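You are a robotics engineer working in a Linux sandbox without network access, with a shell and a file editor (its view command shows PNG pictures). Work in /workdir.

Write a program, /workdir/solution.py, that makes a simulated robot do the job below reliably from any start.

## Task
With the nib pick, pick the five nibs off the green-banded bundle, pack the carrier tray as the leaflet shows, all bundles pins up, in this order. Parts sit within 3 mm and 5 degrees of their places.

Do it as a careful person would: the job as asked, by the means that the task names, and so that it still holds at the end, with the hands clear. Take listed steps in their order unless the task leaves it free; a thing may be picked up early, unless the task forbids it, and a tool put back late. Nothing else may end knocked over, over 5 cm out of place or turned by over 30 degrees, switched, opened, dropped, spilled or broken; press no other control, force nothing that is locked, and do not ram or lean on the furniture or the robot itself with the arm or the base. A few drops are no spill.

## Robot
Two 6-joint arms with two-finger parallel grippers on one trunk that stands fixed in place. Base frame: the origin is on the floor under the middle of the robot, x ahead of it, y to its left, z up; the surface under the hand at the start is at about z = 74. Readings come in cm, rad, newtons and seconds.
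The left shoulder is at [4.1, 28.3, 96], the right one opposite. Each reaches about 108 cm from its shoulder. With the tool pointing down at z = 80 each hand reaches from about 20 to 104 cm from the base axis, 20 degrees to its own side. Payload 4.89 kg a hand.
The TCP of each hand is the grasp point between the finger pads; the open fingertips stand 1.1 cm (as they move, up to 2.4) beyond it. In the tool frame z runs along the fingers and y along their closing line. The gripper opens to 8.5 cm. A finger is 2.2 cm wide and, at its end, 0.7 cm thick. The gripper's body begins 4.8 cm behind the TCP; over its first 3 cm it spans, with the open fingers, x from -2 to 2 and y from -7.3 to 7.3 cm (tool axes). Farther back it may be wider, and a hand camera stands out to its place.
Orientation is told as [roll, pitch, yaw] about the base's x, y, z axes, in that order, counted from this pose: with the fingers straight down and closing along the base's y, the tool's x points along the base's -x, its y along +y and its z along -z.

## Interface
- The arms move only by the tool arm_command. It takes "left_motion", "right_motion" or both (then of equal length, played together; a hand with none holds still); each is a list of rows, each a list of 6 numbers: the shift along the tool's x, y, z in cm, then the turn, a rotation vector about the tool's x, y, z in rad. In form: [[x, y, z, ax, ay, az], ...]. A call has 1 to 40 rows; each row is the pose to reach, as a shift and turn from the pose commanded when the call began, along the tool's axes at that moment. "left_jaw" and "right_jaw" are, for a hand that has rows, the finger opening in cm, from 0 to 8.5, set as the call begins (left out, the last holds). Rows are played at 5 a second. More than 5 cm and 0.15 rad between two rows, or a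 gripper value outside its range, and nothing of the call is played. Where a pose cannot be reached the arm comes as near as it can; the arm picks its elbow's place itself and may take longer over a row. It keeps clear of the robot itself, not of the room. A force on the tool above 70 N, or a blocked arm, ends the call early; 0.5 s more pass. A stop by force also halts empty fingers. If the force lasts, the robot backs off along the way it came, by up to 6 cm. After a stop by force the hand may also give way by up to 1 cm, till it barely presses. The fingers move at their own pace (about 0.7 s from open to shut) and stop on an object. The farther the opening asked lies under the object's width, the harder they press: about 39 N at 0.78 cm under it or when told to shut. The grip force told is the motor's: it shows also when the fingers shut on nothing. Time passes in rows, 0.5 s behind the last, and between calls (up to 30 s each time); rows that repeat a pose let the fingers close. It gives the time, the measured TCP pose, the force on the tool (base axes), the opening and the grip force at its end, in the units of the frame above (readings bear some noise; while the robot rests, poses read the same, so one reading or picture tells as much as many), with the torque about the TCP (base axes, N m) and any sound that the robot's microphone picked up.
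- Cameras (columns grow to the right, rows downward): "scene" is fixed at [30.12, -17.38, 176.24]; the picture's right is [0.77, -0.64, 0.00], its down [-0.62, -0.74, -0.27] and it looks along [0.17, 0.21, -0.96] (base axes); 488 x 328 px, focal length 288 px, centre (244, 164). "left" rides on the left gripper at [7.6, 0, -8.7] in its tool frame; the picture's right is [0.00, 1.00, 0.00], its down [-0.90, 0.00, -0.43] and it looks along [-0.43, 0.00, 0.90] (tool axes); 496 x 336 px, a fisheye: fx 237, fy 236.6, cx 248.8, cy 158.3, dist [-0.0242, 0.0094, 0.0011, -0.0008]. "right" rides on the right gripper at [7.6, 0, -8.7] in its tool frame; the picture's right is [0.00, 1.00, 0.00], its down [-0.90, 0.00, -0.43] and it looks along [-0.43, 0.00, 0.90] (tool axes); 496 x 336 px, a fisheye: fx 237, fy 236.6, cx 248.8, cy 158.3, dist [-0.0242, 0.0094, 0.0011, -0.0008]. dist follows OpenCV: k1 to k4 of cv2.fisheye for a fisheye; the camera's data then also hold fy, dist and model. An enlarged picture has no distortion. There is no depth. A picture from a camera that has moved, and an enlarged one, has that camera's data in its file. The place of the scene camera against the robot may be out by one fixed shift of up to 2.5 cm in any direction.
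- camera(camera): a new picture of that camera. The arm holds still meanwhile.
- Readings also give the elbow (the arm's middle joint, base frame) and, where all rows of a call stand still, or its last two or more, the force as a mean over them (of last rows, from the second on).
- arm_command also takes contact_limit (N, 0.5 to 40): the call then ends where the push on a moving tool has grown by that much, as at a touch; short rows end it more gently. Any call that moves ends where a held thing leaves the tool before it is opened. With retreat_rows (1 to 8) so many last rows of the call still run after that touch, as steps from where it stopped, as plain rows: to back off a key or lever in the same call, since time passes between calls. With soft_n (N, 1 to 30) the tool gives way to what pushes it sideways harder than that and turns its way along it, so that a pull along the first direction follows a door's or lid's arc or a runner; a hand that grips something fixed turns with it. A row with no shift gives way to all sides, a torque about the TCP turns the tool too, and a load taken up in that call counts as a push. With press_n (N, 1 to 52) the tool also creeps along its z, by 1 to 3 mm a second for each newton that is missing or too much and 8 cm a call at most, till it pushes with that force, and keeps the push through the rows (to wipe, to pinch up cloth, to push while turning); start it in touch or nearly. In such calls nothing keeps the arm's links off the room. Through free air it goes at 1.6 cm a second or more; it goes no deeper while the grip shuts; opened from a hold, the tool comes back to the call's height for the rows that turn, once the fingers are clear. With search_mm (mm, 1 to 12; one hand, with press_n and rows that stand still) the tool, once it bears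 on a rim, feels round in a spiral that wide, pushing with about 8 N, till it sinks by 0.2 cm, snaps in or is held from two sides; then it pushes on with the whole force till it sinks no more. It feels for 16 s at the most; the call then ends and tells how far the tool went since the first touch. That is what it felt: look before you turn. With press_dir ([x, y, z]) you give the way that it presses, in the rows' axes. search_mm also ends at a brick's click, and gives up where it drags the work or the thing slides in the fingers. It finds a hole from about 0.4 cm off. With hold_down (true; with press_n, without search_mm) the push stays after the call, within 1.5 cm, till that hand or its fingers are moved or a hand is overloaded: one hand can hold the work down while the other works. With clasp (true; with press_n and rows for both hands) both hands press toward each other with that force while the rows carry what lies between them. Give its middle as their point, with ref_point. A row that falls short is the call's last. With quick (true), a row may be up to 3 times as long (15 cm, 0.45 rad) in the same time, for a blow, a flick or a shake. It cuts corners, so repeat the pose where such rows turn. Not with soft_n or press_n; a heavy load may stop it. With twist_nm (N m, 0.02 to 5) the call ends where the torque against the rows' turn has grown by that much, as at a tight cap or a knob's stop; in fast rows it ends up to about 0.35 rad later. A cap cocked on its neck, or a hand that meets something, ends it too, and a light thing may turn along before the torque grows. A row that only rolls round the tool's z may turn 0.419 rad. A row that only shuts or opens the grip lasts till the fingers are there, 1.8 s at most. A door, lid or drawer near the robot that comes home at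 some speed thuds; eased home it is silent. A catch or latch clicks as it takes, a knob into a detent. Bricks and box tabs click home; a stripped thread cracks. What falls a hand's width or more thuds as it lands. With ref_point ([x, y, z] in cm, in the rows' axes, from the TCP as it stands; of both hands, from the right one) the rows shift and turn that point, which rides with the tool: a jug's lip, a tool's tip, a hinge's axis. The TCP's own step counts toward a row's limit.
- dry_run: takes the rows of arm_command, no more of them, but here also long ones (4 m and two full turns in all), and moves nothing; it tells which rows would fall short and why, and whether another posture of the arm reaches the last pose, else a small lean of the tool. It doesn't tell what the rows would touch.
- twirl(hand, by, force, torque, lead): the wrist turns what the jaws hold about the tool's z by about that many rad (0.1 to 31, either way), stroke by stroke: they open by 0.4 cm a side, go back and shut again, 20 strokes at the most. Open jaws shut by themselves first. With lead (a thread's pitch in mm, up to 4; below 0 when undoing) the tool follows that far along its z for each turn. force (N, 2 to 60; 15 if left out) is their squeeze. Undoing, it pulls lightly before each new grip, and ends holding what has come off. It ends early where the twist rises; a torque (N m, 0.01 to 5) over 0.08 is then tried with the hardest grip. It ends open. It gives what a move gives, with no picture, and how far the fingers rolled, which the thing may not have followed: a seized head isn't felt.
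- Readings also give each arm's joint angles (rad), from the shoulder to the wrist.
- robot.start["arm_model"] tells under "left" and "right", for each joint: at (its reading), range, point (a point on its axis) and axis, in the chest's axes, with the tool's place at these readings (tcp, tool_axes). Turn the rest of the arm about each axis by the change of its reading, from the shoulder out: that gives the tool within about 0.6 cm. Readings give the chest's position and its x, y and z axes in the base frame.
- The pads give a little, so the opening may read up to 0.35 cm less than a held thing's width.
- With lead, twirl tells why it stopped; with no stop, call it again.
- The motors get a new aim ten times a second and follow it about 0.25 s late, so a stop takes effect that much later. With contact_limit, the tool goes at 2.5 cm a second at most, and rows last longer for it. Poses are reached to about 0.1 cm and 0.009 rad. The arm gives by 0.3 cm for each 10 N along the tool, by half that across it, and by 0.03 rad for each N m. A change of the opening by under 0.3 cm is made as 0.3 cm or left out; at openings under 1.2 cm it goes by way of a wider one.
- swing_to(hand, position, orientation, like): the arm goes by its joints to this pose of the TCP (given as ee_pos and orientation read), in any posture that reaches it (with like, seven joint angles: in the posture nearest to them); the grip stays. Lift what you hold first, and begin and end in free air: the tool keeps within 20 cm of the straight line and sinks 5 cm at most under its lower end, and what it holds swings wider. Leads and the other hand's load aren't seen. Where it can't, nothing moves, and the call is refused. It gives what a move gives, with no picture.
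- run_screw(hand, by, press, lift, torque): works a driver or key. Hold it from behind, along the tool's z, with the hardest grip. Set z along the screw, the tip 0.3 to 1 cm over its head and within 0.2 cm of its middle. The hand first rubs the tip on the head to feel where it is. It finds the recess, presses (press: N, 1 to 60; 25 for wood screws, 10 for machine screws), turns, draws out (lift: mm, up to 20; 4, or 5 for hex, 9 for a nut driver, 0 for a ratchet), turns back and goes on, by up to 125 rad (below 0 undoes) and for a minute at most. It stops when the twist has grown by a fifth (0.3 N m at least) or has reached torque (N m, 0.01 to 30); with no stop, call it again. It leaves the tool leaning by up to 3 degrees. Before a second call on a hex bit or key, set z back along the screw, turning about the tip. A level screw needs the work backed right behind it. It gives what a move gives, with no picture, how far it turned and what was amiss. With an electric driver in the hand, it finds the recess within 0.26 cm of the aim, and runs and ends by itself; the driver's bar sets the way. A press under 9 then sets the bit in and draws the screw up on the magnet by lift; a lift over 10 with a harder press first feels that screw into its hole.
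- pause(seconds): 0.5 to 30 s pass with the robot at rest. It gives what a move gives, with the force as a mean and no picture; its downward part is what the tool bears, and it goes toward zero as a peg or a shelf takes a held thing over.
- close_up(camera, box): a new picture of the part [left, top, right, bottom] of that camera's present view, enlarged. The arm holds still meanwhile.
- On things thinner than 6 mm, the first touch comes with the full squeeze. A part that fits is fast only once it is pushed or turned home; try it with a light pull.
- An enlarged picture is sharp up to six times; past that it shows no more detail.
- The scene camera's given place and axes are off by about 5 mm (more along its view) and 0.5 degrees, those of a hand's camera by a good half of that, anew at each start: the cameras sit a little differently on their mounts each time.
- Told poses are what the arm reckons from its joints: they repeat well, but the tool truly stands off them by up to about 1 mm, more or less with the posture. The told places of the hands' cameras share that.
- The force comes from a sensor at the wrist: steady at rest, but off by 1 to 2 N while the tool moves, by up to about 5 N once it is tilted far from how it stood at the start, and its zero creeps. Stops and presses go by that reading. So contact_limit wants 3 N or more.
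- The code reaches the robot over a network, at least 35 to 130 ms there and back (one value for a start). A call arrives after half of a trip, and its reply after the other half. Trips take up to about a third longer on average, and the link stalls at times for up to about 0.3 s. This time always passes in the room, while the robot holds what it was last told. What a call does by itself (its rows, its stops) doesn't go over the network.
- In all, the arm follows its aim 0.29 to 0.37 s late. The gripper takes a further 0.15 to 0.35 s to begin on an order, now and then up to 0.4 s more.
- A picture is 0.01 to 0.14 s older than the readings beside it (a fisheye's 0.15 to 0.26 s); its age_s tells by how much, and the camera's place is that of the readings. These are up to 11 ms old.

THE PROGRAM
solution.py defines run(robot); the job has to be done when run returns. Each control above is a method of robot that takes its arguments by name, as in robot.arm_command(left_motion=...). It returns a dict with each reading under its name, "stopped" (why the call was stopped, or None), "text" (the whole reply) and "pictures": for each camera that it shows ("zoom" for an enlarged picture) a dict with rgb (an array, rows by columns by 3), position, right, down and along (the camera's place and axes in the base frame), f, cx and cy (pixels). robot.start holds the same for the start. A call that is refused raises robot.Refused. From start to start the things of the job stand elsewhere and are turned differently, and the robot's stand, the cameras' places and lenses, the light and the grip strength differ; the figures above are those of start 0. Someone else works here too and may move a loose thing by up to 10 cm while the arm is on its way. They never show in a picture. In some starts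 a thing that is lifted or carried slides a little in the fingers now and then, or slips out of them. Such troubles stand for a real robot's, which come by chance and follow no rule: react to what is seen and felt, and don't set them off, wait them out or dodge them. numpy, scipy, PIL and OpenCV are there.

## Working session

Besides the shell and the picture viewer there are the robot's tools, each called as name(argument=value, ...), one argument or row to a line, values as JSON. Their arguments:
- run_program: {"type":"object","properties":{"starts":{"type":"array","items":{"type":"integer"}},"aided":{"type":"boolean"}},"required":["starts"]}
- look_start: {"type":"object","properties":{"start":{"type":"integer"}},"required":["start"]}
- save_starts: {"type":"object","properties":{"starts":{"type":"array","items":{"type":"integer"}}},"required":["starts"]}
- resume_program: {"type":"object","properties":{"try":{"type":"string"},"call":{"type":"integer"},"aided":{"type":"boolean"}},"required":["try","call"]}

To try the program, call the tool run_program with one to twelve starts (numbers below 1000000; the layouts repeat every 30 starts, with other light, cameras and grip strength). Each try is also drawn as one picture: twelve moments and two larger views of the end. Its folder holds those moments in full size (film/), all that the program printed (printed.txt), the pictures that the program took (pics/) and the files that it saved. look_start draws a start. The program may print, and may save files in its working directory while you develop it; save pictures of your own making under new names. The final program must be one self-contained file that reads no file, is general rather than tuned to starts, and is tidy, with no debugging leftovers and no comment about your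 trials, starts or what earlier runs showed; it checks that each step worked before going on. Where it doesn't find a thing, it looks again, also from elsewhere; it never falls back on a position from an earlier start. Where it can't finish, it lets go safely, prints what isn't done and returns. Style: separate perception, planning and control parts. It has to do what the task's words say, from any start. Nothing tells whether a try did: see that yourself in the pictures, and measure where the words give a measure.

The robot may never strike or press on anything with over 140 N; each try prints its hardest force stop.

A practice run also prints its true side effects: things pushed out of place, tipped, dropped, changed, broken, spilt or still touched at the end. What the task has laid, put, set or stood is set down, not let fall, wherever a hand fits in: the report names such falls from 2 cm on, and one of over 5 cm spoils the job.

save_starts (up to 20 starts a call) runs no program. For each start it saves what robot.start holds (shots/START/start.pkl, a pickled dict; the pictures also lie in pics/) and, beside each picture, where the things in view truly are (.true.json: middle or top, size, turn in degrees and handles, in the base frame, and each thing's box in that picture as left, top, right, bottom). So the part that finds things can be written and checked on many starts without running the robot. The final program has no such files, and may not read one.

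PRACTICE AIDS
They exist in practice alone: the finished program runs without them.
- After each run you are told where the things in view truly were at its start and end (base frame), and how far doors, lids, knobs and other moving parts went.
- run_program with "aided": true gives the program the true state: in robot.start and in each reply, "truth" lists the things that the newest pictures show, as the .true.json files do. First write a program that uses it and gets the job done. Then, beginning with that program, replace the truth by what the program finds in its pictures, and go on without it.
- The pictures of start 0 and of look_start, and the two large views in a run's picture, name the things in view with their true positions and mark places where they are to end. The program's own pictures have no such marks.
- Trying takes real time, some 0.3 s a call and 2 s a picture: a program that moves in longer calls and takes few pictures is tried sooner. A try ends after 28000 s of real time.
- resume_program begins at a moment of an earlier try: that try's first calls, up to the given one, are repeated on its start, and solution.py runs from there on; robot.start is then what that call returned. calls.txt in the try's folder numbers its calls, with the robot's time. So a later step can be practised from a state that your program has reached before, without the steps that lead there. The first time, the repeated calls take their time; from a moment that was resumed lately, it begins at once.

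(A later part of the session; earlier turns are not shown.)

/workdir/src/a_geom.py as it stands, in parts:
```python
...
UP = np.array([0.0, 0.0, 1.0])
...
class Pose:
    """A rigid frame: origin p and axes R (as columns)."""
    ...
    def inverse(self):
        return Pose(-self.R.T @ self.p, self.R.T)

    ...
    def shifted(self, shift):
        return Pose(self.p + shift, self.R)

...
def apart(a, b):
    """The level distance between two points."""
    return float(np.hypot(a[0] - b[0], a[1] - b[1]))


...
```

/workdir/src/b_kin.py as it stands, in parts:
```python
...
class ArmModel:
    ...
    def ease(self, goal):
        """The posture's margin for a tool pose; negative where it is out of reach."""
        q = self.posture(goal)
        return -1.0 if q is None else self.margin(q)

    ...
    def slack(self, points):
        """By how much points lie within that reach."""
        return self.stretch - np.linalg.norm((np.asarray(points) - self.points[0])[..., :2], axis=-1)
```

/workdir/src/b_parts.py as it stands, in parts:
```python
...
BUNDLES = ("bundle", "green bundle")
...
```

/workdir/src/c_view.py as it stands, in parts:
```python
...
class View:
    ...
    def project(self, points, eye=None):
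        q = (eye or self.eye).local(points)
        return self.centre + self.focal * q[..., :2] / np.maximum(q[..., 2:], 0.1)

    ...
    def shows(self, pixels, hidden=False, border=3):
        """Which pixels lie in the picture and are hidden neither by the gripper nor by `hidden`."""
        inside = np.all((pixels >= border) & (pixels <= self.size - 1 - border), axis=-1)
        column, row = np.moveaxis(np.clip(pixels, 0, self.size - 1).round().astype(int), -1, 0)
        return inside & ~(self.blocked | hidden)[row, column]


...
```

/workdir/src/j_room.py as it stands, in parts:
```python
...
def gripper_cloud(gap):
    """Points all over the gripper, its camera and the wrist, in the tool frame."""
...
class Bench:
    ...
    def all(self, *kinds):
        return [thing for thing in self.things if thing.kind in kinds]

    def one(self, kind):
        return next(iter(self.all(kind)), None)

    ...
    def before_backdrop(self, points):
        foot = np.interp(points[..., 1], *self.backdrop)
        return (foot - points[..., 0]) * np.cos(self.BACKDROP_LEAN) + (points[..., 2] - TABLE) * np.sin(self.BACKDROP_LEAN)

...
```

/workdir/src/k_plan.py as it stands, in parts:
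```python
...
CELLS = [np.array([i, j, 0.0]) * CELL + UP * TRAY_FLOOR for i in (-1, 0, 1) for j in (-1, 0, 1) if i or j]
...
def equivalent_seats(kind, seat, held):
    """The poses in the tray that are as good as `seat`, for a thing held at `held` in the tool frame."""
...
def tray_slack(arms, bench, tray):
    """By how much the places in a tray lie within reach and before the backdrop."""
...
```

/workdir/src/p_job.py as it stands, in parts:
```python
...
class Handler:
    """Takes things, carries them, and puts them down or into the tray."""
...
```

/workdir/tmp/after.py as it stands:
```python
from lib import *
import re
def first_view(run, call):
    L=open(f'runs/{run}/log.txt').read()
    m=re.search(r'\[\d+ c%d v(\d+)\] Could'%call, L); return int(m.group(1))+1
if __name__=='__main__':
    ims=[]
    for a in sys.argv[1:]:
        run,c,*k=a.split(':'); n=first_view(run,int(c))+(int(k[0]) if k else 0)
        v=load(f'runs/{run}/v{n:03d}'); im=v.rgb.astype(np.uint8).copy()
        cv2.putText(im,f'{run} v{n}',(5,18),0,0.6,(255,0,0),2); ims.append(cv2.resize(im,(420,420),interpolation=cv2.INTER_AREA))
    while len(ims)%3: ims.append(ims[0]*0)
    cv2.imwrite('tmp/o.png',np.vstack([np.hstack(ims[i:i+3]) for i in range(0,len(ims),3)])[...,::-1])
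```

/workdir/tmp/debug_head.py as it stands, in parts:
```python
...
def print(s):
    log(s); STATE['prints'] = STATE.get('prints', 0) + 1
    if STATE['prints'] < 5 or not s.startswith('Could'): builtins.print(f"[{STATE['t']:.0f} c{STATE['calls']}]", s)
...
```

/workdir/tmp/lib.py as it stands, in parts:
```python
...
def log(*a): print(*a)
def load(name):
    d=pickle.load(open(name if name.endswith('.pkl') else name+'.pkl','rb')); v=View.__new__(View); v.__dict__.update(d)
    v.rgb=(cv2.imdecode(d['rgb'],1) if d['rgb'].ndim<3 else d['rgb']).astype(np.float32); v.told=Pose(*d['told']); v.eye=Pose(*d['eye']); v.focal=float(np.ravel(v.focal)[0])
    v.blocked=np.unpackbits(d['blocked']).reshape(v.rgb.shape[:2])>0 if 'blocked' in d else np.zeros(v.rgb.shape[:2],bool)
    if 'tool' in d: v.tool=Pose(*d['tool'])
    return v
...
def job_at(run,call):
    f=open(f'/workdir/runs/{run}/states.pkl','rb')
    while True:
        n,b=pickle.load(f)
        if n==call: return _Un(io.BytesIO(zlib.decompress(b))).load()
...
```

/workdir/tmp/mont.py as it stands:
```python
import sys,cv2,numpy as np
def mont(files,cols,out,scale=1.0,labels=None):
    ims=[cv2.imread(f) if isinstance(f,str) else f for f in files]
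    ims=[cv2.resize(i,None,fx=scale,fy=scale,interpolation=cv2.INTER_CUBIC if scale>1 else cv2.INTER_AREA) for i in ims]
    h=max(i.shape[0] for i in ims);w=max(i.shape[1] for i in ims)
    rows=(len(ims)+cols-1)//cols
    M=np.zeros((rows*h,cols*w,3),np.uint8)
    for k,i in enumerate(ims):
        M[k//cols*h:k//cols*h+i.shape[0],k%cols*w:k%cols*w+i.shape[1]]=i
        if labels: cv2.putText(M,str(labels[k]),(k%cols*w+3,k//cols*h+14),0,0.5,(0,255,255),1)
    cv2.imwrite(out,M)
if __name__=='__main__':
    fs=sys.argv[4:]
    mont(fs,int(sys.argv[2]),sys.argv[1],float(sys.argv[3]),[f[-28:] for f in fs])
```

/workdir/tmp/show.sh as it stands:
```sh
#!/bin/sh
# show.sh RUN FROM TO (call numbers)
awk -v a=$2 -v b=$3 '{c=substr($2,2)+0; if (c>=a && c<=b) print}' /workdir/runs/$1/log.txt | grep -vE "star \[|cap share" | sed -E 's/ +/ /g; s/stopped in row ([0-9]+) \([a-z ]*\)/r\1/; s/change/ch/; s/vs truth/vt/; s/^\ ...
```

View /workdir/tmp/o.png

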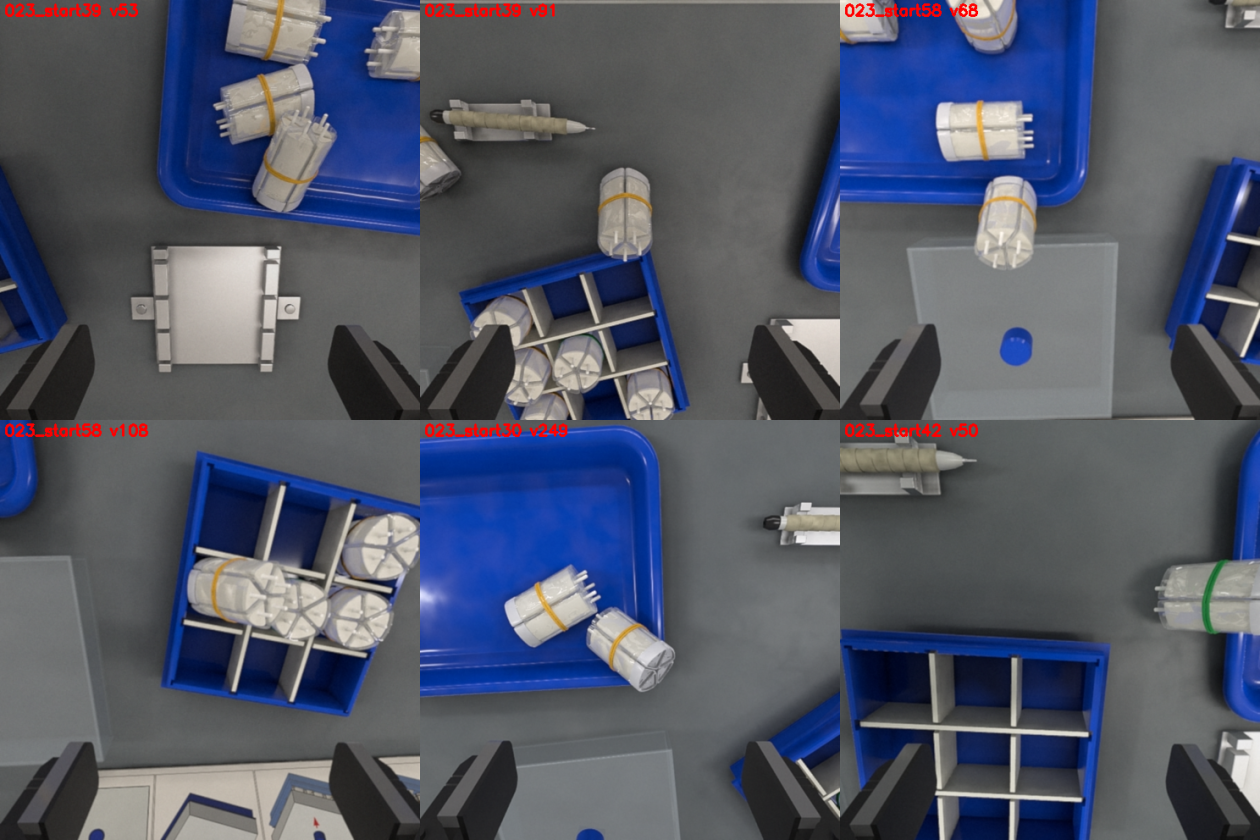

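```bash
cd /workdir && python3 tmp/after.py 023_start52:464 023_start31:599 023_start34:563 023_start43:526 023_start48:557 023_start48:557:5; cat src/f_bundle.py src/g_divider.py
```

```text
# ------------------------------------------------------- perception: bundles

# A bundle's frame has its origin on the cap end and z toward the pins.

def band_pixels(rgb, green):
    red, verdant, blue = np.moveaxis(rgb, -1, 0)
    if green:
        return verdant - np.maximum(red, blue) > 12 + 0.1 * verdant
    return (red - blue > 15 + 0.33 * red) & (verdant > 0.55 * red) & (verdant < red)


def wedge_stencil(top, yaw):
    along, across = top.stencil(2.0, yaw)
    radius, angle = np.hypot(along, across), np.abs(wrap(np.arctan2(across, along), FIFTH))
    seam = radius * np.sin(FIFTH / 2 - angle)
    return np.float32(np.clip(np.minimum(seam - 0.1, 1.92 - radius) / 0.12, 0, 1)), np.float32(radius < 2.0)


def standing_bundles(view, centre, half, floor):
    """Bundles that show their five pale wedges from above. `floor(point)` is the height that they stand at."""
    top = TopMap([view], floor(centre) + CORE, centre, half + 2.0, 0.1)
    image = np.float32(paleness(top.rgb))
    yaws, scores = np.arange(0, FIFTH - 0.01, np.radians(6)), []
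    for yaw in yaws:
        wedges, disc = wedge_stencil(top, yaw)
        mean = lambda values, stencil: top.mean_under(values, stencil, 0.6)
        bright, level = mean(image, wedges), mean(image, disc)
        inner = disc * (np.hypot(*top.stencil(2.0, 0.0)) < 1.5)
        seams = (bright - mean(image, inner * (1 - wedges))) / (bright + 20)
        spread = np.sqrt(np.maximum(mean(image ** 2, wedges) - bright ** 2, 0)) / (bright + 20)
        scores.append(np.minimum(seams, (bright - level) / (bright + 20) * 3) - spread)
    found = []
    for pose, _ in top.best_places(scores, yaws, 0.05 if half > 3 else -0.08, 3.0, 9):
        pose.p = view.at_height(view.project(pose.p), floor(pose.p) + CORE) - UP * CORE
        pose, share = fit_wedges(view, pose, free(x=0.3, y=0.3, yaw=0.1), 0.25)
        if share > 0.45:
            found.append(pose)
    return found


def wedge_edges(view, pose, reach):
    points, normals = map(np.vstack, zip(*(outline(view, pose, [wedge], 3.0) for wedge in WEDGES)))
    return Edges(view, pose, points, normals, paleness(view.rgb), reach, 5, share=1.0)


def fit_wedges(view, pose, freedoms, doubt=0.3):
    scale = view.scale(pose([0, 0, CORE]))
    reaches = [max(2.0, scale * r) for r in (doubt, 0.15, 0.1, 0.1)]
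    return fit_pose(pose, lambda p, reach: [wedge_edges(view, p, reach)], freedoms, reaches, max(0.6, scale / 30))


def lying_pose(view, pixels, floor):
    """The pose of a lying bundle from the pixels of its band, with either end as the pin end."""
    level = view.at_height(pixels, floor + 2.0)
    rays, points = view.rays(pixels), level
    for _ in range(4):
        flat = points[:, :2] - points[:, :2].mean(axis=0)
        across = np.r_[np.linalg.eigh(flat.T @ flat)[1][:, 1], 0]
        along = np.cross(across, UP)
        slant = rays - np.outer(rays @ along, along)
        low, high = np.percentile(level @ across, [1, 99])
        aside = (level @ across - (low + high) / 2) / np.linalg.norm(slant, axis=1)
        miss, ahead = aside * slant[:, 2], aside * (slant @ across)
        depth = (np.sqrt(np.maximum(2.1 ** 2 - miss ** 2, 0)) + ahead) / np.linalg.norm(slant, axis=1)
        points = level - rays * depth[:, None]
    middle = across * (low + high) / 2 + along * np.median(points @ along) + UP * (floor + 2.0)
    return Pose(middle - along * BAND, np.column_stack([UP, np.cross(along, UP), along])), high - low


def flipped(pose):
    return pose @ Pose([0, 0, 2 * BAND], HALF_TURN)


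def skin(view, pose, low, high, radius=2.0, spread=0.6):
    """Colours on the side of a bundle that faces the camera, between two distances from the cap end."""
    facing = bearing(pose.local(view.eye.p))
    points = np.array([heading(facing + a) * radius + UP * z
                       for z in np.linspace(low, high, 5) for a in np.linspace(-spread, spread, 15)])
    pixels = view.project(pose(points))
    return view.sample(pixels)[view.shows(pixels)]


def cap_likeness(view, pose):
    """How much the end at the origin looks like the opaque, bluish cap."""
    tip, cap, core = skin(view, pose, 0.08, 0.25), skin(view, pose, 0.42, 0.7), skin(view, pose, 1.1, 2.3)
    if min(len(tip), len(cap), len(core)) < 20:
        return None
    level = np.median(paleness(core)) + 1
    tint = (np.median(blue_excess(cap)) - np.median(blue_excess(core))) / level
    return min(tint, 0.1) + 0.1 * min(np.median(paleness(tip)) / level, 1.0)


def body_edges(view, pose, reach):
    points, normals = outline(view, pose, [cylinder(2.0, 0, RIM)], 3.0)
    useful = points[:, 2] < CORE - 0.4
    return Edges(view, pose, points[useful], normals[useful], paleness(view.rgb), reach, 8, share=0.6)


def fit_body(view, pose):
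    scale = view.scale(pose.p)
    return fit_pose(pose, lambda p, reach: [body_edges(view, p, reach)], free(y=0.4, z=0.4, roll=0.15),
                    [max(2.0, scale * r) for r in (0.6, 0.35, 0.25)], max(0.8, scale / 9))


def lying_bundles(view, floor, green):
    """Bundles whose band runs over them as they lie."""
    band = band_pixels(view.rgb, green) & ~view.blocked
    labels, count = ndimage.label(ndimage.binary_dilation(band, iterations=2))
    found = []
    for label in range(1, count + 1):
        pixels = np.argwhere(band & (labels == label))[:, ::-1]
        if len(pixels) < 15:
            continue
        pose, width = lying_pose(view, pixels, floor(view.at_height(pixels.mean(axis=0), TABLE + 3.5)))
        ends = [cap_likeness(view, p) for p in (pose, flipped(pose))]
        if not 3.2 < width < 5.0 or None in ends:
            continue
        pose, share = fit_body(view, pose if ends[0] > ends[1] else flipped(pose))
        sides = [np.median(paleness(skin(view, pose, *zone)) if len(skin(view, pose, *zone)) else 0) for zone in ((1, 2.4), (3.5, 5))]
        if share > 0.5 and min(sides) > 0.75 * max(sides):
            found.append(pose)
    return found


def girth(view, pose, z, spread):
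    """Points round the five-lobed side of a bundle where it faces the camera, with their normals in the picture."""
    angles = bearing(pose.local(view.eye.p)) + np.arange(-spread, spread, 0.04)
    outward = np.array([heading(a) for a in angles])
    points = outward * (2.06 - 0.04 * np.cos(5 * angles))[:, None] + UP * z
    along = np.gradient(view.project(pose(points)), axis=0)
    normals = along[:, ::-1] * [1, -1] / np.linalg.norm(along, axis=1, keepdims=True)
    return points, normals * np.sign(np.sum(normals * picture_normals(view, pose, points, outward)))


def fit_hanging(view, pose, freedoms):
    """Fits a bundle that hangs in the fingers by its band and by the edge of its caps."""
    scale = view.scale(pose.p)
    band = lambda p, reach: Edges(view, p, *girth(view, p, BAND + 0.16, 1.45), vividness(view.rgb), reach, 4, share=1.0, ridge=0.07 * scale)
    caps = lambda p, reach: Edges(view, p, *girth(view, p, 0.16, 1.25), paleness(view.rgb), reach, 8, share=0.7)
    pose, _ = fit_pose(pose, lambda p, reach: [band(p, reach)], freedoms * 0.05, [scale * r for r in (1.3, 0.5)], 2.0)
    return fit_pose(pose, lambda p, reach: [band(p, reach), caps(p, reach)], freedoms, [scale * r for r in (0.6, 0.3, 0.15, 0.12)], 2.0)


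def band_count(view, pose, green):
    """At how many of some points round a bundle's waist a band of that colour shows."""
    return int(band_pixels(skin(view, pose, BAND - 0.3, BAND + 0.3, spread=1.0), green).sum())


def bundles(view, centre, half, floor, green):
    standing = [pose for pose in standing_bundles(view, centre, half, floor)
                if band_count(view, pose, not green) <= max(3, band_count(view, pose, green))]
    return standing + [pose for pose in lying_bundles(view, floor, green)
                       if all(apart(pose([0, 0, BAND]), other.p) > 3.0 for other in standing)]


# ---------------------------------------------- perception: cap end and nibs
# The cap's frame has z pointing out of the bundle and x through one nib.

def rim_edges(view, cap, reach):
    """The pale rims of the five caps, which run in pairs beside the seams."""
    pair = np.array([[r, side * RIM_OFFSET, 0] for side in (-1, 1) for r in np.arange(0.45, 1.8, 0.05)])
    angles = (np.arange(5) + 0.5) * FIFTH
    points = np.vstack([pair @ about_z(a).T for a in angles])
    aside = np.repeat([heading(a + np.pi / 2) for a in angles], len(pair), axis=0)
    scale = view.scale(cap.p)
    return Edges(view, cap, points, picture_normals(view, cap, points, aside), view.rgb.mean(axis=-1),
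                 reach * scale, 1.0, share=1.0, ridge=0.04 * scale)


def rim_star(view, guess, doubt):
    """Where the five pairs of rims meet, in the plane of a guess."""
    top = TopMap([view.seen_in(guess)], 0.0, (0, 0), doubt + 2.1, RIM_OFFSET / 3)
    level = np.log(top.rgb.mean(axis=-1) + 10)
    lines = []
    for yaw in np.radians(np.arange(0, 360, 3.0)):
        strip = Strip(top, yaw)
        turned = cv2.blur(strip.take(level), (3, 5))
        ridge = np.clip(turned - (strip.aside(turned, -RIM_OFFSET) + strip.aside(turned, RIM_OFFSET)) / 2, -0.15, 0.15)
        pair = np.minimum(strip.aside(ridge, -RIM_OFFSET), strip.aside(ridge, RIM_OFFSET))
        lines.append(strip.give(strip.mean(pair, 0.4, 1.8)))
    stars = np.reshape(lines, (5, 24) + level.shape).mean(axis=0)
    places = top.best_places(stars, np.radians(np.arange(0, 72, 3.0)) + FIFTH / 2, 0.012, 0.15, 2)
    log("star", [round(score, 3) for _, score in places])
    return guess @ places[0][0] if places else None


def find_cap(views, guess, doubt):
    """The pose of a cap end that faces the camera, from views taken side by side; None if it is not there."""
    stars = [rim_star(view, guess, doubt) for view in views]
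    if any(star is None for star in stars):
        return None
    cap = Pose(triangulate(views, [view.project(star.p) for view, star in zip(views, stars)]), stars[0].R)
    cap, share = fit_pose(cap, lambda p, reach: [rim_edges(view, p, reach) for view in views],
                          free(0.2, 0.2, 0.3, 0.01, 0.01, 0.1), [0.09, 0.07, 0.06], 1.5)
    log("cap share", round(share, 2))
    fifths = round(bearing(guess.R.T @ cap.R[:, 0]) / FIFTH)
    return cap @ Pose(R=about_z(-fifths * FIFTH)) if share > 0.55 else None


def nib_relief(view, nib):
    """How strongly the picture is shaded where a nib would be, in grey levels."""
    scale = view.scale(nib)
    grey = cv2.GaussianBlur(view.rgb.mean(axis=-1), (0, 0), 0.03 * scale)
    offsets = np.vstack([ring(r, 0)[:, :2] for r in (0.04, 0.08, 0.12, 0.16)])
    values = view.sample(view.project(nib) + offsets * scale, grey)
    plane = np.column_stack([offsets, np.ones(len(offsets))])
    return float(np.std(values - plane @ np.linalg.lstsq(plane, values, rcond=None)[0]))


# ------------------------------------------------------ perception: dividers

# A divider's frame is in its middle, with x along it and z toward the mouths of its slots.

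def crest_scores(top, level, yaw):
    """Per cell, how much it looks like the middle of a divider's upper edge: thin, even, pale, and of that length."""
    strip = Strip(top, yaw)
    level = strip.take(level)
    one, other = (level - strip.aside(level, side * 0.4) for side in (-1, 1))
    proud = np.clip(np.maximum(one, other), 0, 0.3)
    thin = np.minimum(np.minimum(np.abs(one), np.abs(other)), 0.1) * (proud > 0.04)
    sections = [strip.mean(level, x - 0.5, x + 0.5) for x in (-6.6, -5.2, -3.8, -1.2, 0, 1.2, 3.8, 5.2, 6.6)]
    ends = [sections[0] - strip.mean(level, -8.5, -7.9), sections[-1] - strip.mean(level, 7.9, 8.5),
            strip.mean(proud, -7.1, -6.1), strip.mean(proud, 6.1, 7.1)]
    uneven = np.mean(np.abs(np.diff(sections, axis=0)), axis=0)
    return strip.give(strip.mean(thin, -7.2, 7.2) + np.minimum(np.min(ends, axis=0), 0.25) / 2 - uneven)


def crest_of(divider):
    """The frame in the middle of a standing divider's upper edge, z up."""
    return divider @ Pose(R=np.eye(3) if upright(divider) else HALF_TURN) @ Pose(UP * DIVIDER_HEIGHT / 2)


def crest_sides(view, crest, reach):
    along = np.arange(-7.1, 7.2, 0.2)
    points = np.array([[x, side * DIVIDER_THICK / 2, 0] for side in (-1, 1) for x in along if abs(abs(x) - SLOT) > 0.5])
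    normals = picture_normals(view, crest, points, np.sign(points) * [0, 1, 0])
    return Edges(view, crest, points, normals, greyness(view.rgb), reach, 3, share=1.0, either=True)


def crest_ends(view, crest, reach):
    """The edges at both ends: the top of the chamfer, or its foot where that shows."""
    eye, points = crest.local(view.eye.p), []
    for side in (-1, 1):
        foot = abs(eye[1]) < 1.0 and DIVIDER_HALF - side * eye[0] < 0.35 * eye[2]
        points += [[side * (DIVIDER_HALF - 0.2 * (not foot)), y, -0.4 * foot] for y in np.linspace(-0.04, 0.04, 8)]
    points = np.array(points)
    normals = picture_normals(view, crest, points, np.sign(points) * [1, 0, 0])
    return Edges(view, crest, points, normals, greyness(view.rgb), reach, 6, share=0.45)


def fit_crest(view, crest, freedoms):
    """Fits a divider's upper edge, given by a frame in the middle of that edge."""
    scale = view.scale(crest.p)
    measure = lambda p, reach: [crest_sides(view, p, max(2.0, 0.13 * scale)), crest_ends(view, p, reach)]
    return fit_pose(crest, measure, freedoms, [max(2.0, r * scale) for r in (0.8, 0.5, 0.3, 0.2)], max(1.0, scale / 20))


def hanging_sides(view, crest, reach):
    """Both long sides of the outline of a divider seen edgewise, less the blur that widens a bright strip."""
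    eye, half, sides = crest.local(view.eye.p), DIVIDER_THICK / 2, []
    for side in (-1, 1):
        points = np.array([[x, side * half, -DIVIDER_HEIGHT * (side * eye[1] > half)]
                           for x in np.arange(-7.1, 7.2, 0.2) if abs(abs(x) - SLOT) > 0.5])
        sides.append(Edges(view, crest, points, picture_normals(view, crest, points, [0, side, 0]), greyness(view.rgb), reach, 6))
    blur = np.mean([np.median(edges.misses(crest)) if len(edges.points) else 0 for edges in sides])
    for edges in sides:
        edges.pixels += blur * edges.normals
    return sides


def hanging_end(view, crest, reach):
    """The end of that outline that is nearer to the camera."""
    eye = crest.local(view.eye.p)
    x, z = max(DIVIDER_CORNERS, key=lambda corner: (corner[0] - abs(eye[0])) / (eye[2] - corner[1]))
    points = np.array([[x * np.sign(eye[0]), y, z] for y in np.linspace(-0.04, 0.04, 8)])
    normals = picture_normals(view, crest, points, [np.sign(eye[0]), 0, 0])
    return Edges(view, crest, points, normals, greyness(view.rgb), reach, 6, share=1.0)


def fit_hanging_divider(view, divider):
    crest, scale = crest_of(divider), view.scale(divider.p)
    measure = lambda p, reach: hanging_sides(view, p, 0.2 * scale) + [hanging_end(view, p, reach)]
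    fitted, share = fit_pose(crest, measure, free(x=0.3, y=0.05, yaw=0.004), np.array([1.3, 0.6, 0.3, 0.2]) * scale, scale / 20)
    return fitted @ crest.inverse() @ divider, share * (len(hanging_end(view, fitted, 0.1 * scale).points) > 3)


def notch_depth(view, crest):
    """How clearly the upper edge is broken where the slots would open."""
    depths = []
    for slot in (-SLOT, SLOT):
        along = np.arange(-0.9, 0.91, 0.06)
        pixels = view.project(crest(np.outer(slot + along, [1, 0, 0])))
        if view.shows(pixels).all():
            level = np.log(view.sample(pixels, greyness(view.rgb)) + 10)
            outer = np.abs(along) > 0.58
            depths.append(np.abs(level - np.polyval(np.polyfit(along[outer], level[outer], 1), along))[~outer].max())
    return depths


def standing_dividers(view, centre, half, yaws=np.radians(np.arange(0, 180, 1.5))):
    """Dividers that stand on edge, on the table or in the rack."""
    top = TopMap([view], TABLE + RACK_FLOOR / 2 + DIVIDER_HEIGHT, centre, half + 9.0, 0.1)
    level = np.log(greyness(top.rgb) + 10)
    dividers = []
    for crest, _ in top.best_places([crest_scores(top, level, yaw) for yaw in yaws], yaws, 0.125, 0.6, 14):
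        close = view.eye.p[2] < crest.p[2] + 22
        crest, share = fit_crest(view, crest, free(x=0.3, y=0.3, z=0.3 * close, yaw=0.03))
        depths = notch_depth(view, crest)
        twin = any(np.all(np.abs(other.local(crest.p)[:2]) < (12, 1.6)) for other in dividers)
        colours = view.sample(view.project(crest(np.outer(np.arange(-7, 7.1, 0.5), [1, 0, 0]))))
        if share > 0.65 and depths and not twin and np.median(blueness(colours)) < 0.15 and abs(crest.p[2] - top.z) < 0.9:
            way_up = np.eye(3) if np.mean(depths) > 0.12 else HALF_TURN
            dividers.append(crest @ Pose(-UP * DIVIDER_HEIGHT / 2, way_up))
    return dividers


def fit_face(view, pose, doubt):
    """Fits the outline of a flat divider's upper face."""
    face = pose @ Pose(R=turn([np.sign(pose.R[2, 1]) * -np.pi / 2, 0, 0])) @ Pose(UP * DIVIDER_THICK / 2)
    measure = lambda p, reach: [Edges(view, p, *outline(view, p, [box(DIVIDER_HALF, DIVIDER_HEIGHT / 2, 0, 0)]),
                                      greyness(view.rgb), reach, 8, share=0.9)]
    fitted, share = fit_pose(face, measure, free(x=0.3, y=0.3, yaw=0.03), [max(5.0, doubt * view.scale(pose.p)), 3], 1.5)
    return fitted @ face.inverse() @ pose, share


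def flat_dividers(view, centre, half):
    """Dividers that lie flat on the table."""
    top = TopMap([view], TABLE + DIVIDER_THICK, centre, half + 9.0, 0.1)
    level = np.log(greyness(top.rgb) + 10)
    yaws, scores = np.radians(np.arange(0, 360, 2.0)), []
    for yaw in yaws:
        strip = Strip(top, yaw)
        turned = strip.take(level)
        patch = lambda x, length, y, width: strip.aside(strip.mean(turned, x - length / 2, x + length / 2, width), y)
        face = np.min([patch(x, 3.0, y, 1.2) for x in (-5.2, 0, 5.2) for y in (-1, 1)], axis=0)
        dark = [patch(x, 0.2, 1.0, 1.2) for x in (-SLOT, SLOT)] + [patch(x, 0.4, 0, 3.0) for x in (-8.0, 8.0)]
        bridges = np.minimum(*(patch(x, 0.2, -0.9, 1.2) for x in (-SLOT, SLOT)))
        sides = sum(patch(0, 12, y * 1.7, 0.2) - patch(0, 12, y * 2.1, 0.2) for y in (-1, 1))
        scores.append(strip.give(np.minimum(np.minimum(face, bridges) - np.max(dark, axis=0), sides / 2)))
    dividers = []
    for pose, _ in top.best_places(scores, yaws, 0.15, 3.0, 4):
        pose, share = fit_face(view, pose @ Pose(-UP * DIVIDER_THICK / 2, turn([-np.pi / 2, 0, 0])), 0.3)
        if share > 0.6:
            dividers.append(pose)
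    return dividers
```

View /workdir/tmp/o.png

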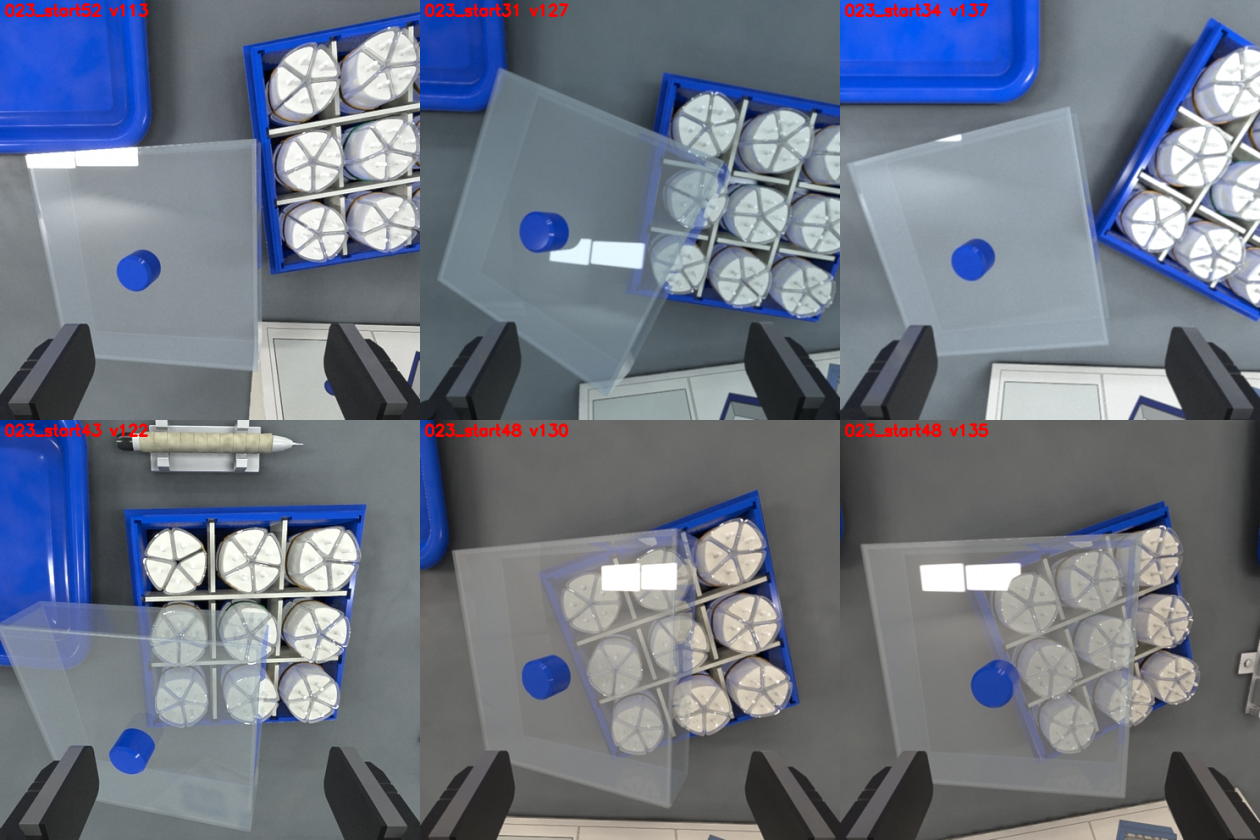

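```bash
cd /workdir
tmp/show.sh 023_start35 290 345 200 | grep -v refit | head -40; cat src/a_geom.py src/b_kin.py
```

```text
[c293 v79] seen tray [86.42 11.82 74.] ch [-0.03 0. 0.] [0. 0. 0.] vt [0.02 -0.08 -2.2] yaw 68.5/-21.0 tilt 0.0/0
[c294 v80] seen bundle [81.7 13.62 77.79] ch [-0.07 -0.03 0.] [0. 0. -0.7] vt [0.1 0.02 -0.01] yaw 29.7/30.0 tilt 0.0/0
[c294 v80] misfit bundle 0.08
[c294 v80] take bundle [73.342 33.011 76.3] [73.192 31.67 77.1] [0.079 0.703 -0.707] 5.58
[c298 v81] seen bundle [73.24 32.59 76.3] ch [-0.09 0.02 0.] [0.6 0. 0.] vt [0.04 -0.11 0.] yaw 0.0/157.0 tilt 90.0/90
[c301 v81] gap 4.03
[c306 v81] reply left r13: CONTACT [-0.635 0.006 -0.566] [-1.3 -0.1 1.9] 4.03 []
[c306 v81] set down bundle [71.814 33.104 74.3] 0.03
[c309 v81] take bundle [71.857 33.117 77.25] [71.857 33.117 80.83] [0. 0. -1.] 5.58
[c311 v82] seen bundle [71.88 33.08 77.69] ch [0.03 -0.04 -0.] [-0. -0. -179.8] vt [0.08 -0.02 -0.01] yaw 0.0/0.0 tilt 0.0/0
[c314 v82] gap 4.07
[c315 v82] Could not yet pack the eight other bundles: the left hand cannot reach the place of the bundle.
[c315 v82] at persist:2330 > pack_bundles:2444 > pack_bundle:2419 > seat:2185 > hover:2169
[c318 v82] Could not yet pack the eight other bundles: the bundle slipped out of the left hand.
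[c318 v82] at persist:2329 > restore_order:2349 > put_down:2133 > set_down:2106 > travel:1791 > dropping_fly:2562
[c320 v83] looked for bundle [71.846 33.174 76.] 0.0 [[83.6, 18.4, 77.3], [88.3, 16.5, 77.4], [81.7, 13.6, 77.4], [66.3, 33.4, 76.3], [63.1, -13.9, 77.2], [70.2, -24.8, 77.2], [62.4, -23.9, 76.3], [70
[c320 v83] take bundle [66.311 33.394 76.3] [65.13 32.74 77.1] [0.619 0.343 -0.707] 5.58
[c324 v84] seen bundle [65.89 33.22 76.3] ch [-0.03 0.03 0.] [-0.1 0. 0.] vt [-0.01 0.02 0.] yaw 0.0/119.0 tilt 90.0/90
[c327 v84] gap 4.03
[c332 v84] reply left r13: CONTACT [-0.637 0.033 -0.576] [-0.5 -0.8 1.9] 4.03 []
[c332 v84] set down bundle [67.844 33.357 74.3] 0.04
[c335 v84] take bundle [67.904 33.396 77.25] [67.904 33.396 80.83] [0. 0. -1.] 5.58
[c337 v85] seen bundle [67.88 33.37 77.69] ch [-0.03 -0.03 -0.] [-0. -0. -179.7] vt [-0.02 -0.13 -0.01] yaw 0.5/-71.0 tilt 0.0/0
[c340 v85] gap 4.07
[c341 v85] Could not yet pack the eight other bundles: the left hand cannot reach the place of the bundle.
[c341 v85] at persist:2330 > pack_bundles:2444 > pack_bundle:2419 > seat:2185 > hover:2169
[c345 v85] reply left r12: CONTACT [0.01 0.008 -0.83] [-0.1 -0.2 1.9] 4.07 []
[c345 v85] set down bundle [67.836 33.355 74.3] 0.01
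import collections
import contextlib
import copy
import functools
import itertools

import numpy as np
import cv2
from scipy import ndimage
from scipy.optimize import least_squares
from scipy.spatial.transform import Rotation

HANDS = ("left", "right")
OTHER = {"left": "right", "right": "left"}
SIDE = {"left": 1.0, "right": -1.0}
UP = np.array([0.0, 0.0, 1.0])
TABLE = 74.0
HALF_TURN = np.diag([1.0, -1.0, -1.0])
TOOL_DOWN = np.diag([-1.0, 1.0, -1.0])
CAMERA_AT = np.array([7.6, 0.0, -8.7])
CAMERA_AXIS = np.array([-0.43, 0.0, 0.903])


class Trouble(Exception):
    """A step did not work."""


# ---------------------------------------------------------------- geometry

def unit(v):
    v = np.asarray(v, float)
    return v / np.linalg.norm(v)


def turn(vector):
    return Rotation.from_rotvec(vector).as_matrix()


def turn_vector(matrix):
    return Rotation.from_matrix(matrix).as_rotvec()


def about_z(angle):
    return turn([0.0, 0.0, angle])


def heading(angle):
    return np.array([np.cos(angle), np.sin(angle), 0.0])


def bearing(v):
    return float(np.arctan2(v[1], v[0]))


def wrap(angle, period=2 * np.pi):
    return (angle + period / 2) % period - period / 2


class Pose:
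    """A rigid frame: origin p and axes R (as columns)."""

    def __init__(self, p=(0.0, 0.0, 0.0), R=None):
        self.p = np.array(p, float)
        self.R = np.eye(3) if R is None else np.array(R, float)

    def __matmul__(self, other):
        return Pose(self.p + self.R @ other.p, self.R @ other.R)

    def __call__(self, points):
        return np.asarray(points, float) @ self.R.T + self.p

    def inverse(self):
        return Pose(-self.R.T @ self.p, self.R.T)

    def local(self, points):
        return (np.asarray(points, float) - self.p) @ self.R

    def shifted(self, shift):
        return Pose(self.p + shift, self.R)

    def nudged(self, twist):
        """The frame after a shift and a turn along its own axes."""
        return self @ Pose(twist[:3], turn(twist[3:]))

    def twist_to(self, other):
        step = self.inverse() @ other
        return np.r_[step.p, turn_vector(step.R)]

    def blend(self, other, share):
        return self.nudged(self.twist_to(other) * share)

    @property
    def yaw(self):
        return bearing(self.R[:, 0])


def upright(pose):
    """Whether a frame's z points up: a bundle's pins, or a divider's slots."""
    return pose.R[2, 2] > 0.7


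def lying(pose):
    return abs(pose.R[2, 2]) < 0.7


def apart(a, b):
    """The level distance between two points."""
    return float(np.hypot(a[0] - b[0], a[1] - b[1]))


def pose_distance(a, b):
    """How far two poses lie apart, with 0.1 rad counted as 1 cm."""
    return float(np.linalg.norm(a.twist_to(b) * [1, 1, 1, 10, 10, 10]))


def tool_axes(yaw, pitch=0.0):
    """Tool pointing down, camera looking toward `yaw`; pitch > 0 swings the fingers that way."""
    return about_z(yaw) @ turn([0.0, -pitch, 0.0]) @ TOOL_DOWN


# -------------------------------------------------------------- kinematics

class ArmModel:
    """Forward and inverse kinematics of one arm, from the model that the robot tells."""

    USED = [0, 1, 3, 4, 5, 6]

    def __init__(self, model, chest):
        pick = lambda key: np.array(model[key], float)[self.USED]
        self.home, self.limits = pick("at"), pick("range")
        self.points, self.axes = pick("point") + chest, pick("axis")
        self.tool = Pose(np.array(model["tcp"]) + chest,
                         Rotation.from_matrix(np.array(model["tool_axes"]).T).as_matrix())

    def chain(self, q):
        """The tool's pose, and the points and axes of the joints."""
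        R, t = np.eye(3), np.zeros(3)
        points, axes = [], []
        for point, axis, step in zip(self.points, self.axes, turn(self.axes * (q - self.home)[:, None])):
            points.append(R @ point + t)
            axes.append(R @ axis)
            t = t + R @ (point - step @ point)
            R = R @ step
        return Pose(t, R) @ self.tool, np.array(points), np.array(axes)

    def solve(self, goal, seed, rounds=25):
        """Joint angles near `seed` that reach `goal`, or None."""
        q = np.array(seed, float)
        for _ in range(rounds):
            tool, points, axes = self.chain(q)
            miss = np.r_[(goal.p - tool.p) / 30, turn_vector(goal.R @ tool.R.T)]
            if np.abs(miss).max() < 1e-3:
                return q
            J = np.vstack([np.cross(axes, tool.p - points).T / 30, axes.T])
            step = np.linalg.solve(J.T @ J + 1e-4 * np.eye(6), J.T @ miss)
            q += step / max(1.0, np.abs(step).max() / 0.5)
            q[2] = max(q[2], 0.05)
        return None

    def margin(self, q):
        """How far, in rad, a posture stays from joint limits, a straight elbow and a flat wrist."""
        return min((q - self.limits[:, 0]).min(), (self.limits[:, 1] - q).min(),
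                   q[2] - 0.22, q[4] - 0.25, np.pi - 0.25 - q[4])

    def posture(self, goal):
        """The working posture (elbow up, wrist unflipped) for a tool pose, or None."""
        wrist = goal.p - 24.2 * goal.R[:, 2] - self.points[0]
        reach = np.hypot(wrist[0], wrist[1])
        if reach > 96:
            return None
        seed = np.array([0.0, 0.4, 1.5, 1.9, np.pi / 2, 0.0])
        plain = self.chain(seed)[0]
        seed[0] = wrap(bearing(wrist) - bearing(plain.p - self.points[0])) * self.axes[0, 2]
        plain, _, axes = self.chain(seed)
        roll = Rotation.from_matrix(plain.R.T @ goal.R).as_quat()
        seed[5] = wrap(2 * np.arctan2(roll[2], roll[3])) * np.sign(axes[5] @ plain.R[:, 2])
        q = self.solve(goal, seed)
        if q is not None:
            q[5] = wrap(q[5])
        return q

    def ease(self, goal):
        """The posture's margin for a tool pose; negative where it is out of reach."""
        q = self.posture(goal)
        return -1.0 if q is None else self.margin(q)

    def within(self, goal):
        """The pose, drawn toward the shoulder by as much as it takes to reach it (4 cm at most)."""
        inward = -heading(bearing(goal.p - self.points[0]))
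        for pull in np.arange(0, 4.1, 0.5):
            if self.ease(goal.shifted(inward * pull)) > 0.02:
                return goal.shifted(inward * pull)
        return goal

    def stretch(self):
        """How far from the shoulder's axis the tool can work pointing straight down."""
        ahead = lambda r: Pose([self.points[0, 0] + r, self.points[0, 1], TABLE + 15], tool_axes(0))
        return max(r for r in np.arange(70, 110, 0.5) if self.ease(ahead(r)) > 0.12)

    def slack(self, points):
        """By how much points lie within that reach."""
        return self.stretch - np.linalg.norm((np.asarray(points) - self.points[0])[..., :2], axis=-1)
```

```bash
cd /workdir && cat > tmp/x.py <<'EOF'
from lib import *
import lib; lib.log=lambda *a:None
job=job_at('023_start35',314); b=job.bench; tray=b.one('tray').pose; L,R=job.hands['left'],job.hands['right']
print(tray.p, np.degrees(tray.yaw), L.arm.stretch, tray_slack(job.handler.arms,b,tray))
held=L.held or None
print(held.p, held.R)
for c in CELLS:
    p=tray(c); out=[]
    for h in (L,R):
        o=[]
        for option in equivalent_seats('bundle',Pose(c),held):
            tool=tray@option@held.inverse()
            o.append((round(h.arm.ease(tool),2),round(h.arm.ease(tool.shifted(UP*7)),2),round(b.before_backdrop(tool(gripper_cloud(4.0))).min(),1)))
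        out.append((round(float(h.arm.slack(p)),1),[tuple(map(float,a)) for a in o]))
    print(p.round(1),out)
EOF
python3 tmp/x.py
```

```text
[86.421 11.818 74.   ] 68.47164218792085 89.5 -10.1890794270263
[-0.015 -0.     6.53 ] [[-0.994  0.11   0.   ]
 [ 0.11   0.994  0.   ]
 [ 0.     0.    -1.   ]]
[89.2  5.3 74.4] [(-1.4, [(0.13, -0.1, 10.6), (0.13, -0.11, 9.8), (0.13, -0.1, 10.6), (0.13, -0.09, 11.9)]), (-6.2, [(-1.0, -1.0, 10.6), (-1.0, -1.0, 9.8), (-1.0, -1.0, 10.6), (-1.0, -1.0, 11.9)])]
[84.6  7.2 74.4] [(3.5, [(0.57, 0.49, 14.4), (0.57, 0.49, 14.0), (0.57, 0.49, 14.4), (0.57, 0.49, 16.2)]), (-3.2, [(-1.0, -1.0, 14.4), (-1.0, -1.0, 14.0), (-1.0, -1.0, 14.4), (-1.0, -1.0, 16.2)])]
[79.9  9.  74.4] [(8.5, [(0.82, 0.78, 18.6), (0.58, 0.58, 18.2), (0.84, 0.78, 18.6), (0.84, 0.78, 19.8)]), (-0.3, [(0.26, 0.13, 18.6), (-0.04, -0.04, 18.2), (0.26, 0.13, 18.6), (0.26, 0.14, 19.8)])]
[91.1 10.  74.4] [(-1.4, [(0.14, -0.08, 8.5), (0.14, -0.09, 8.1), (0.14, -0.08, 8.5), (0.14, -0.07, 9.7)]), (-10.2, [(-1.0, -1.0, 8.5), (-1.0, -1.0, 8.1), (-1.0, -1.0, 8.5), (-1.0, -1.0, 9.7)])]
[81.8 13.7 74.4] [(8.6, [(0.85, 0.78, 16.9), (0.51, 0.51, 16.3), (0.85, 0.79, 16.9), (0.85, 0.79, 18.2)]), (-4.5, [(-1.0, -1.0, 16.9), (-1.0, -1.0, 16.3), (-1.0, -1.0, 16.9), (-1.0, -1.0, 18.2)])]
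[92.9 14.6 74.4] [(-1.6, [(0.1, -1.0, 6.8), (0.1, -1.0, 6.2), (0.11, -1.0, 6.8), (0.11, -1.0, 8.1)]), (-14.2, [(-1.0, -1.0, 6.8), (-1.0, -1.0, 6.2), (-1.0, -1.0, 6.8), (-1.0, -1.0, 8.1)])]
[88.3 16.5 74.4] [(3.4, [(0.56, 0.48, 10.8), (0.47, 0.47, 10.4), (0.56, 0.48, 10.8), (0.56, 0.48, 12.3)]), (-11.4, [(-1.0, -1.0, 10.8), (-1.0, -1.0, 10.4), (-1.0, -1.0, 10.8), (-1.0, -1.0, 12.3)])]
[83.6 18.3 74.4] [(8.4, [(0.83, 0.77, 15.0), (0.45, 0.45, 14.6), (0.84, 0.77, 15.0), (0.84, 0.77, 16.2)]), (-8.8, [(-1.0, -1.0, 15.0), (-1.0, -1.0, 14.6), (-1.0, -1.0, 15.0), (-1.0, -1.0, 16.2)])]
```

```bash
cd /workdir && cat > tmp/sets.py <<'EOF'
"""collect view sets after slips: views in which the fallen thing is unchanged"""
from lib import *
import re, lib
lib.log=lambda *a:None
NM={"bundle": "picked tube bundle", "green bundle": "green-banded bundle", "divider": "slotted divider", "pick": "nib pick", "hood": "dust hood"}
out=[]
for d in sorted(glob.glob('runs/02[23]_start*')):
    L=open(d+'/log.txt').read()
    for m in re.finditer(r'\[(\d+) c(\d+) v(\d+)\] Could not yet [^:]*: the (.*?) slipped out of the (\w+) hand',L):
        t,c,n,kind,h=m.groups(); n=int(n)
        looks=[int(x) for x in re.findall(r'v(\d+)\] looked for '+kind,L[m.end():m.end()+9000])]
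        if not looks or looks[0]!=n+1: continue
        try: job=job_at(d[5:],int(c))
        except Exception: continue
        th=[x for x in job.bench.things if x.lost and x.kind==kind][0]
        v0=load(f'{d}/v{n+1:03d}')
        known=[p+R@[0,0,3.39*(k in BUNDLES)] for k,p,R,lost,seat,held in v0.things if k==kind and not lost]
        T=[x for x in v0.truth if x['name']==NM[kind] and all(np.linalg.norm(x['centre']-k)>1.0 for k in known)]
        if not T: continue
        T=min(T,key=lambda x:apart(x['centre'],th.middle)); c0=np.array(T['centre']); good=[]
        for k in looks[:14]:
            v=load(f'{d}/v{k:03d}')
            if any(np.linalg.norm(x['centre']-c0)<0.15 and x['name']==NM[kind] for x in v.truth) and v.shows(v.project(c0),border=50): good.append((k,v.eye.p))
        if len(good)<3: continue
        pick=[good[0]]
        while len(pick)<min(4,len(good)): pick.append(max(good,key=lambda g:min(np.linalg.norm(g[1]-q[1]) for q in pick)))
        out.append((d,kind,[k for k,_ in pick],T))
        print(len(out)-1,d[5:],kind,[k for k,_ in pick],T['centre'],T['yaw'],T['tilt'])
pickle.dump(out,open('tmp/sets.pkl','wb'))
EOF
python3 tmp/sets.py; sed -n 1,75p src/e_blue.py
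```

```text
0 022_start30 pick [32, 34, 38, 36] [50.4, -5.6, 75.1] -122.0 13
1 022_start35 bundle [124, 134, 132] [72.1, -21.9, 76.3] 176.0 90
2 022_start39 divider [50, 52, 55, 53] [72.1, 18.8, 76.5] -88.0 90
3 022_start42 pick [49, 53, 50, 51] [65.2, -1.4, 74.5] -77.0 90
4 022_start43 divider [50, 65, 53, 56] [85.1, 19.0, 75.3] -119.0 94
5 022_start48 divider [78, 80, 82] [73.7, 19.2, 75.5] -84.0 137
6 022_start51 pick [32, 42, 38, 40] [51.2, -8.1, 74.5] -96.0 90
7 022_start57 pick [77, 83, 87, 85] [60.1, -14.4, 74.7] 42.0 88
8 023_start30 bundle [95, 112, 107, 100] [59.3, -26.2, 79.5] 57.0 159
9 023_start34 hood [137, 148, 144, 146] [73.7, -10.7, 78.9] -78.0 12
10 023_start39 bundle [87, 114, 95] [60.3, -18.6, 76.0] 127.0 90
11 023_start39 bundle [91, 97, 92, 94] [65.3, -1.4, 77.9] 0.0 40
12 023_start48 hood [130, 147, 135, 133] [79.6, -11.6, 80.5] 91.0 25
13 023_start51 bundle [71, 84, 88] [51.7, 24.5, 76.3] 147.0 90
14 023_start52 hood [113, 130, 116, 117] [84.9, -14.3, 78.9] -177.0 12
15 023_start58 bundle [68, 85, 73, 80] [73.7, -22.1, 79.6] -178.0 31


# ------------------------------------------------- perception: tray and bins

class TopMap:
    """Pictures projected onto a level plane."""

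    def __init__(self, views, z, centre, half, step):
        self.z, self.step = z, step
        self.corner = np.asarray(centre[:2]) - half
        counts = (2 * np.broadcast_to(half, 2) / step).astype(int)
        self.points = self.point(np.moveaxis(np.indices(counts), 0, -1))
        self.rgb = np.zeros((*counts, 3), np.float32)
        steepness = np.zeros(counts)
        for view in views:
            pixels = view.project(self.points)
            sight = view.eye.p - self.points
            steep = sight[..., 2] / np.linalg.norm(sight, axis=-1) * view.shows(pixels)
            better = steep > steepness
            self.rgb[better], steepness[better] = view.sample(pixels)[better], steep[better]
        self.seen = steepness > 0

    def point(self, cell):
        flat = self.corner + np.asarray(cell) * self.step
        return np.concatenate([flat, np.full_like(flat[..., :1], self.z)], axis=-1)

    def stencil(self, radius, yaw):
        """Coordinates of a square patch of cells, along and across a direction."""
        count = int(radius / self.step)
        x, y = (np.indices((2 * count + 1,) * 2) - count) * self.step
        return x * np.cos(yaw) + y * np.sin(yaw), y * np.cos(yaw) - x * np.sin(yaw)

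    def mean_under(self, values, stencil, least_seen=0.5):
        """For each cell, the mean of the seen values under a stencil centred there; NaN if too little is seen."""
        kernel = (stencil / stencil.sum()).astype(np.float32)
        total, seen = (cv2.filter2D(np.float32(v), -1, kernel, borderType=cv2.BORDER_CONSTANT)
                       for v in (values * self.seen, self.seen))
        return np.where(seen > least_seen, total / np.maximum(seen, 1e-3), np.nan)

    def best_places(self, scores, yaws, least, spacing, count):
        """The best-scoring places, as level poses with their scores, from one score map per yaw."""
        scores = np.nan_to_num(np.array(scores), nan=-9.0)
        best, places = scores.max(axis=0), []
        while len(places) < count and best.max() > least:
            cell = np.unravel_index(best.argmax(), best.shape)
            yaw = yaws[scores[:, cell[0], cell[1]].argmax()]
            places.append((Pose(self.points[cell], about_z(yaw)), float(best[cell])))
            best[np.linalg.norm(self.points - self.points[cell], axis=-1) < spacing] = -9.0
        return places


class Strip:
    """A top map turned so that its columns run along a direction, for quick means along lines."""

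    def __init__(self, top, yaw):
        self.size, self.step = top.seen.shape[::-1], top.step
        self.spin = cv2.getRotationMatrix2D(tuple((np.array(self.size) - 1) / 2), -np.degrees(yaw), 1.0)

    def take(self, values):
        return cv2.warpAffine(np.float32(values), self.spin, self.size, borderMode=cv2.BORDER_REPLICATE)

    def give(self, values):
        return cv2.warpAffine(values, self.spin, self.size, flags=cv2.INTER_LINEAR | cv2.WARP_INVERSE_MAP, borderValue=-9)

    def cells(self, length):
        return int(round(length / self.step))

    def aside(self, values, offset):
        return np.roll(values, -self.cells(offset), axis=1)

    def mean(self, values, start, end, width=0.0):
        box_size = (self.cells(width) | 1, self.cells(end - start) | 1)
        return np.roll(cv2.blur(values, box_size), -self.cells((start + end) / 2), axis=0)
```

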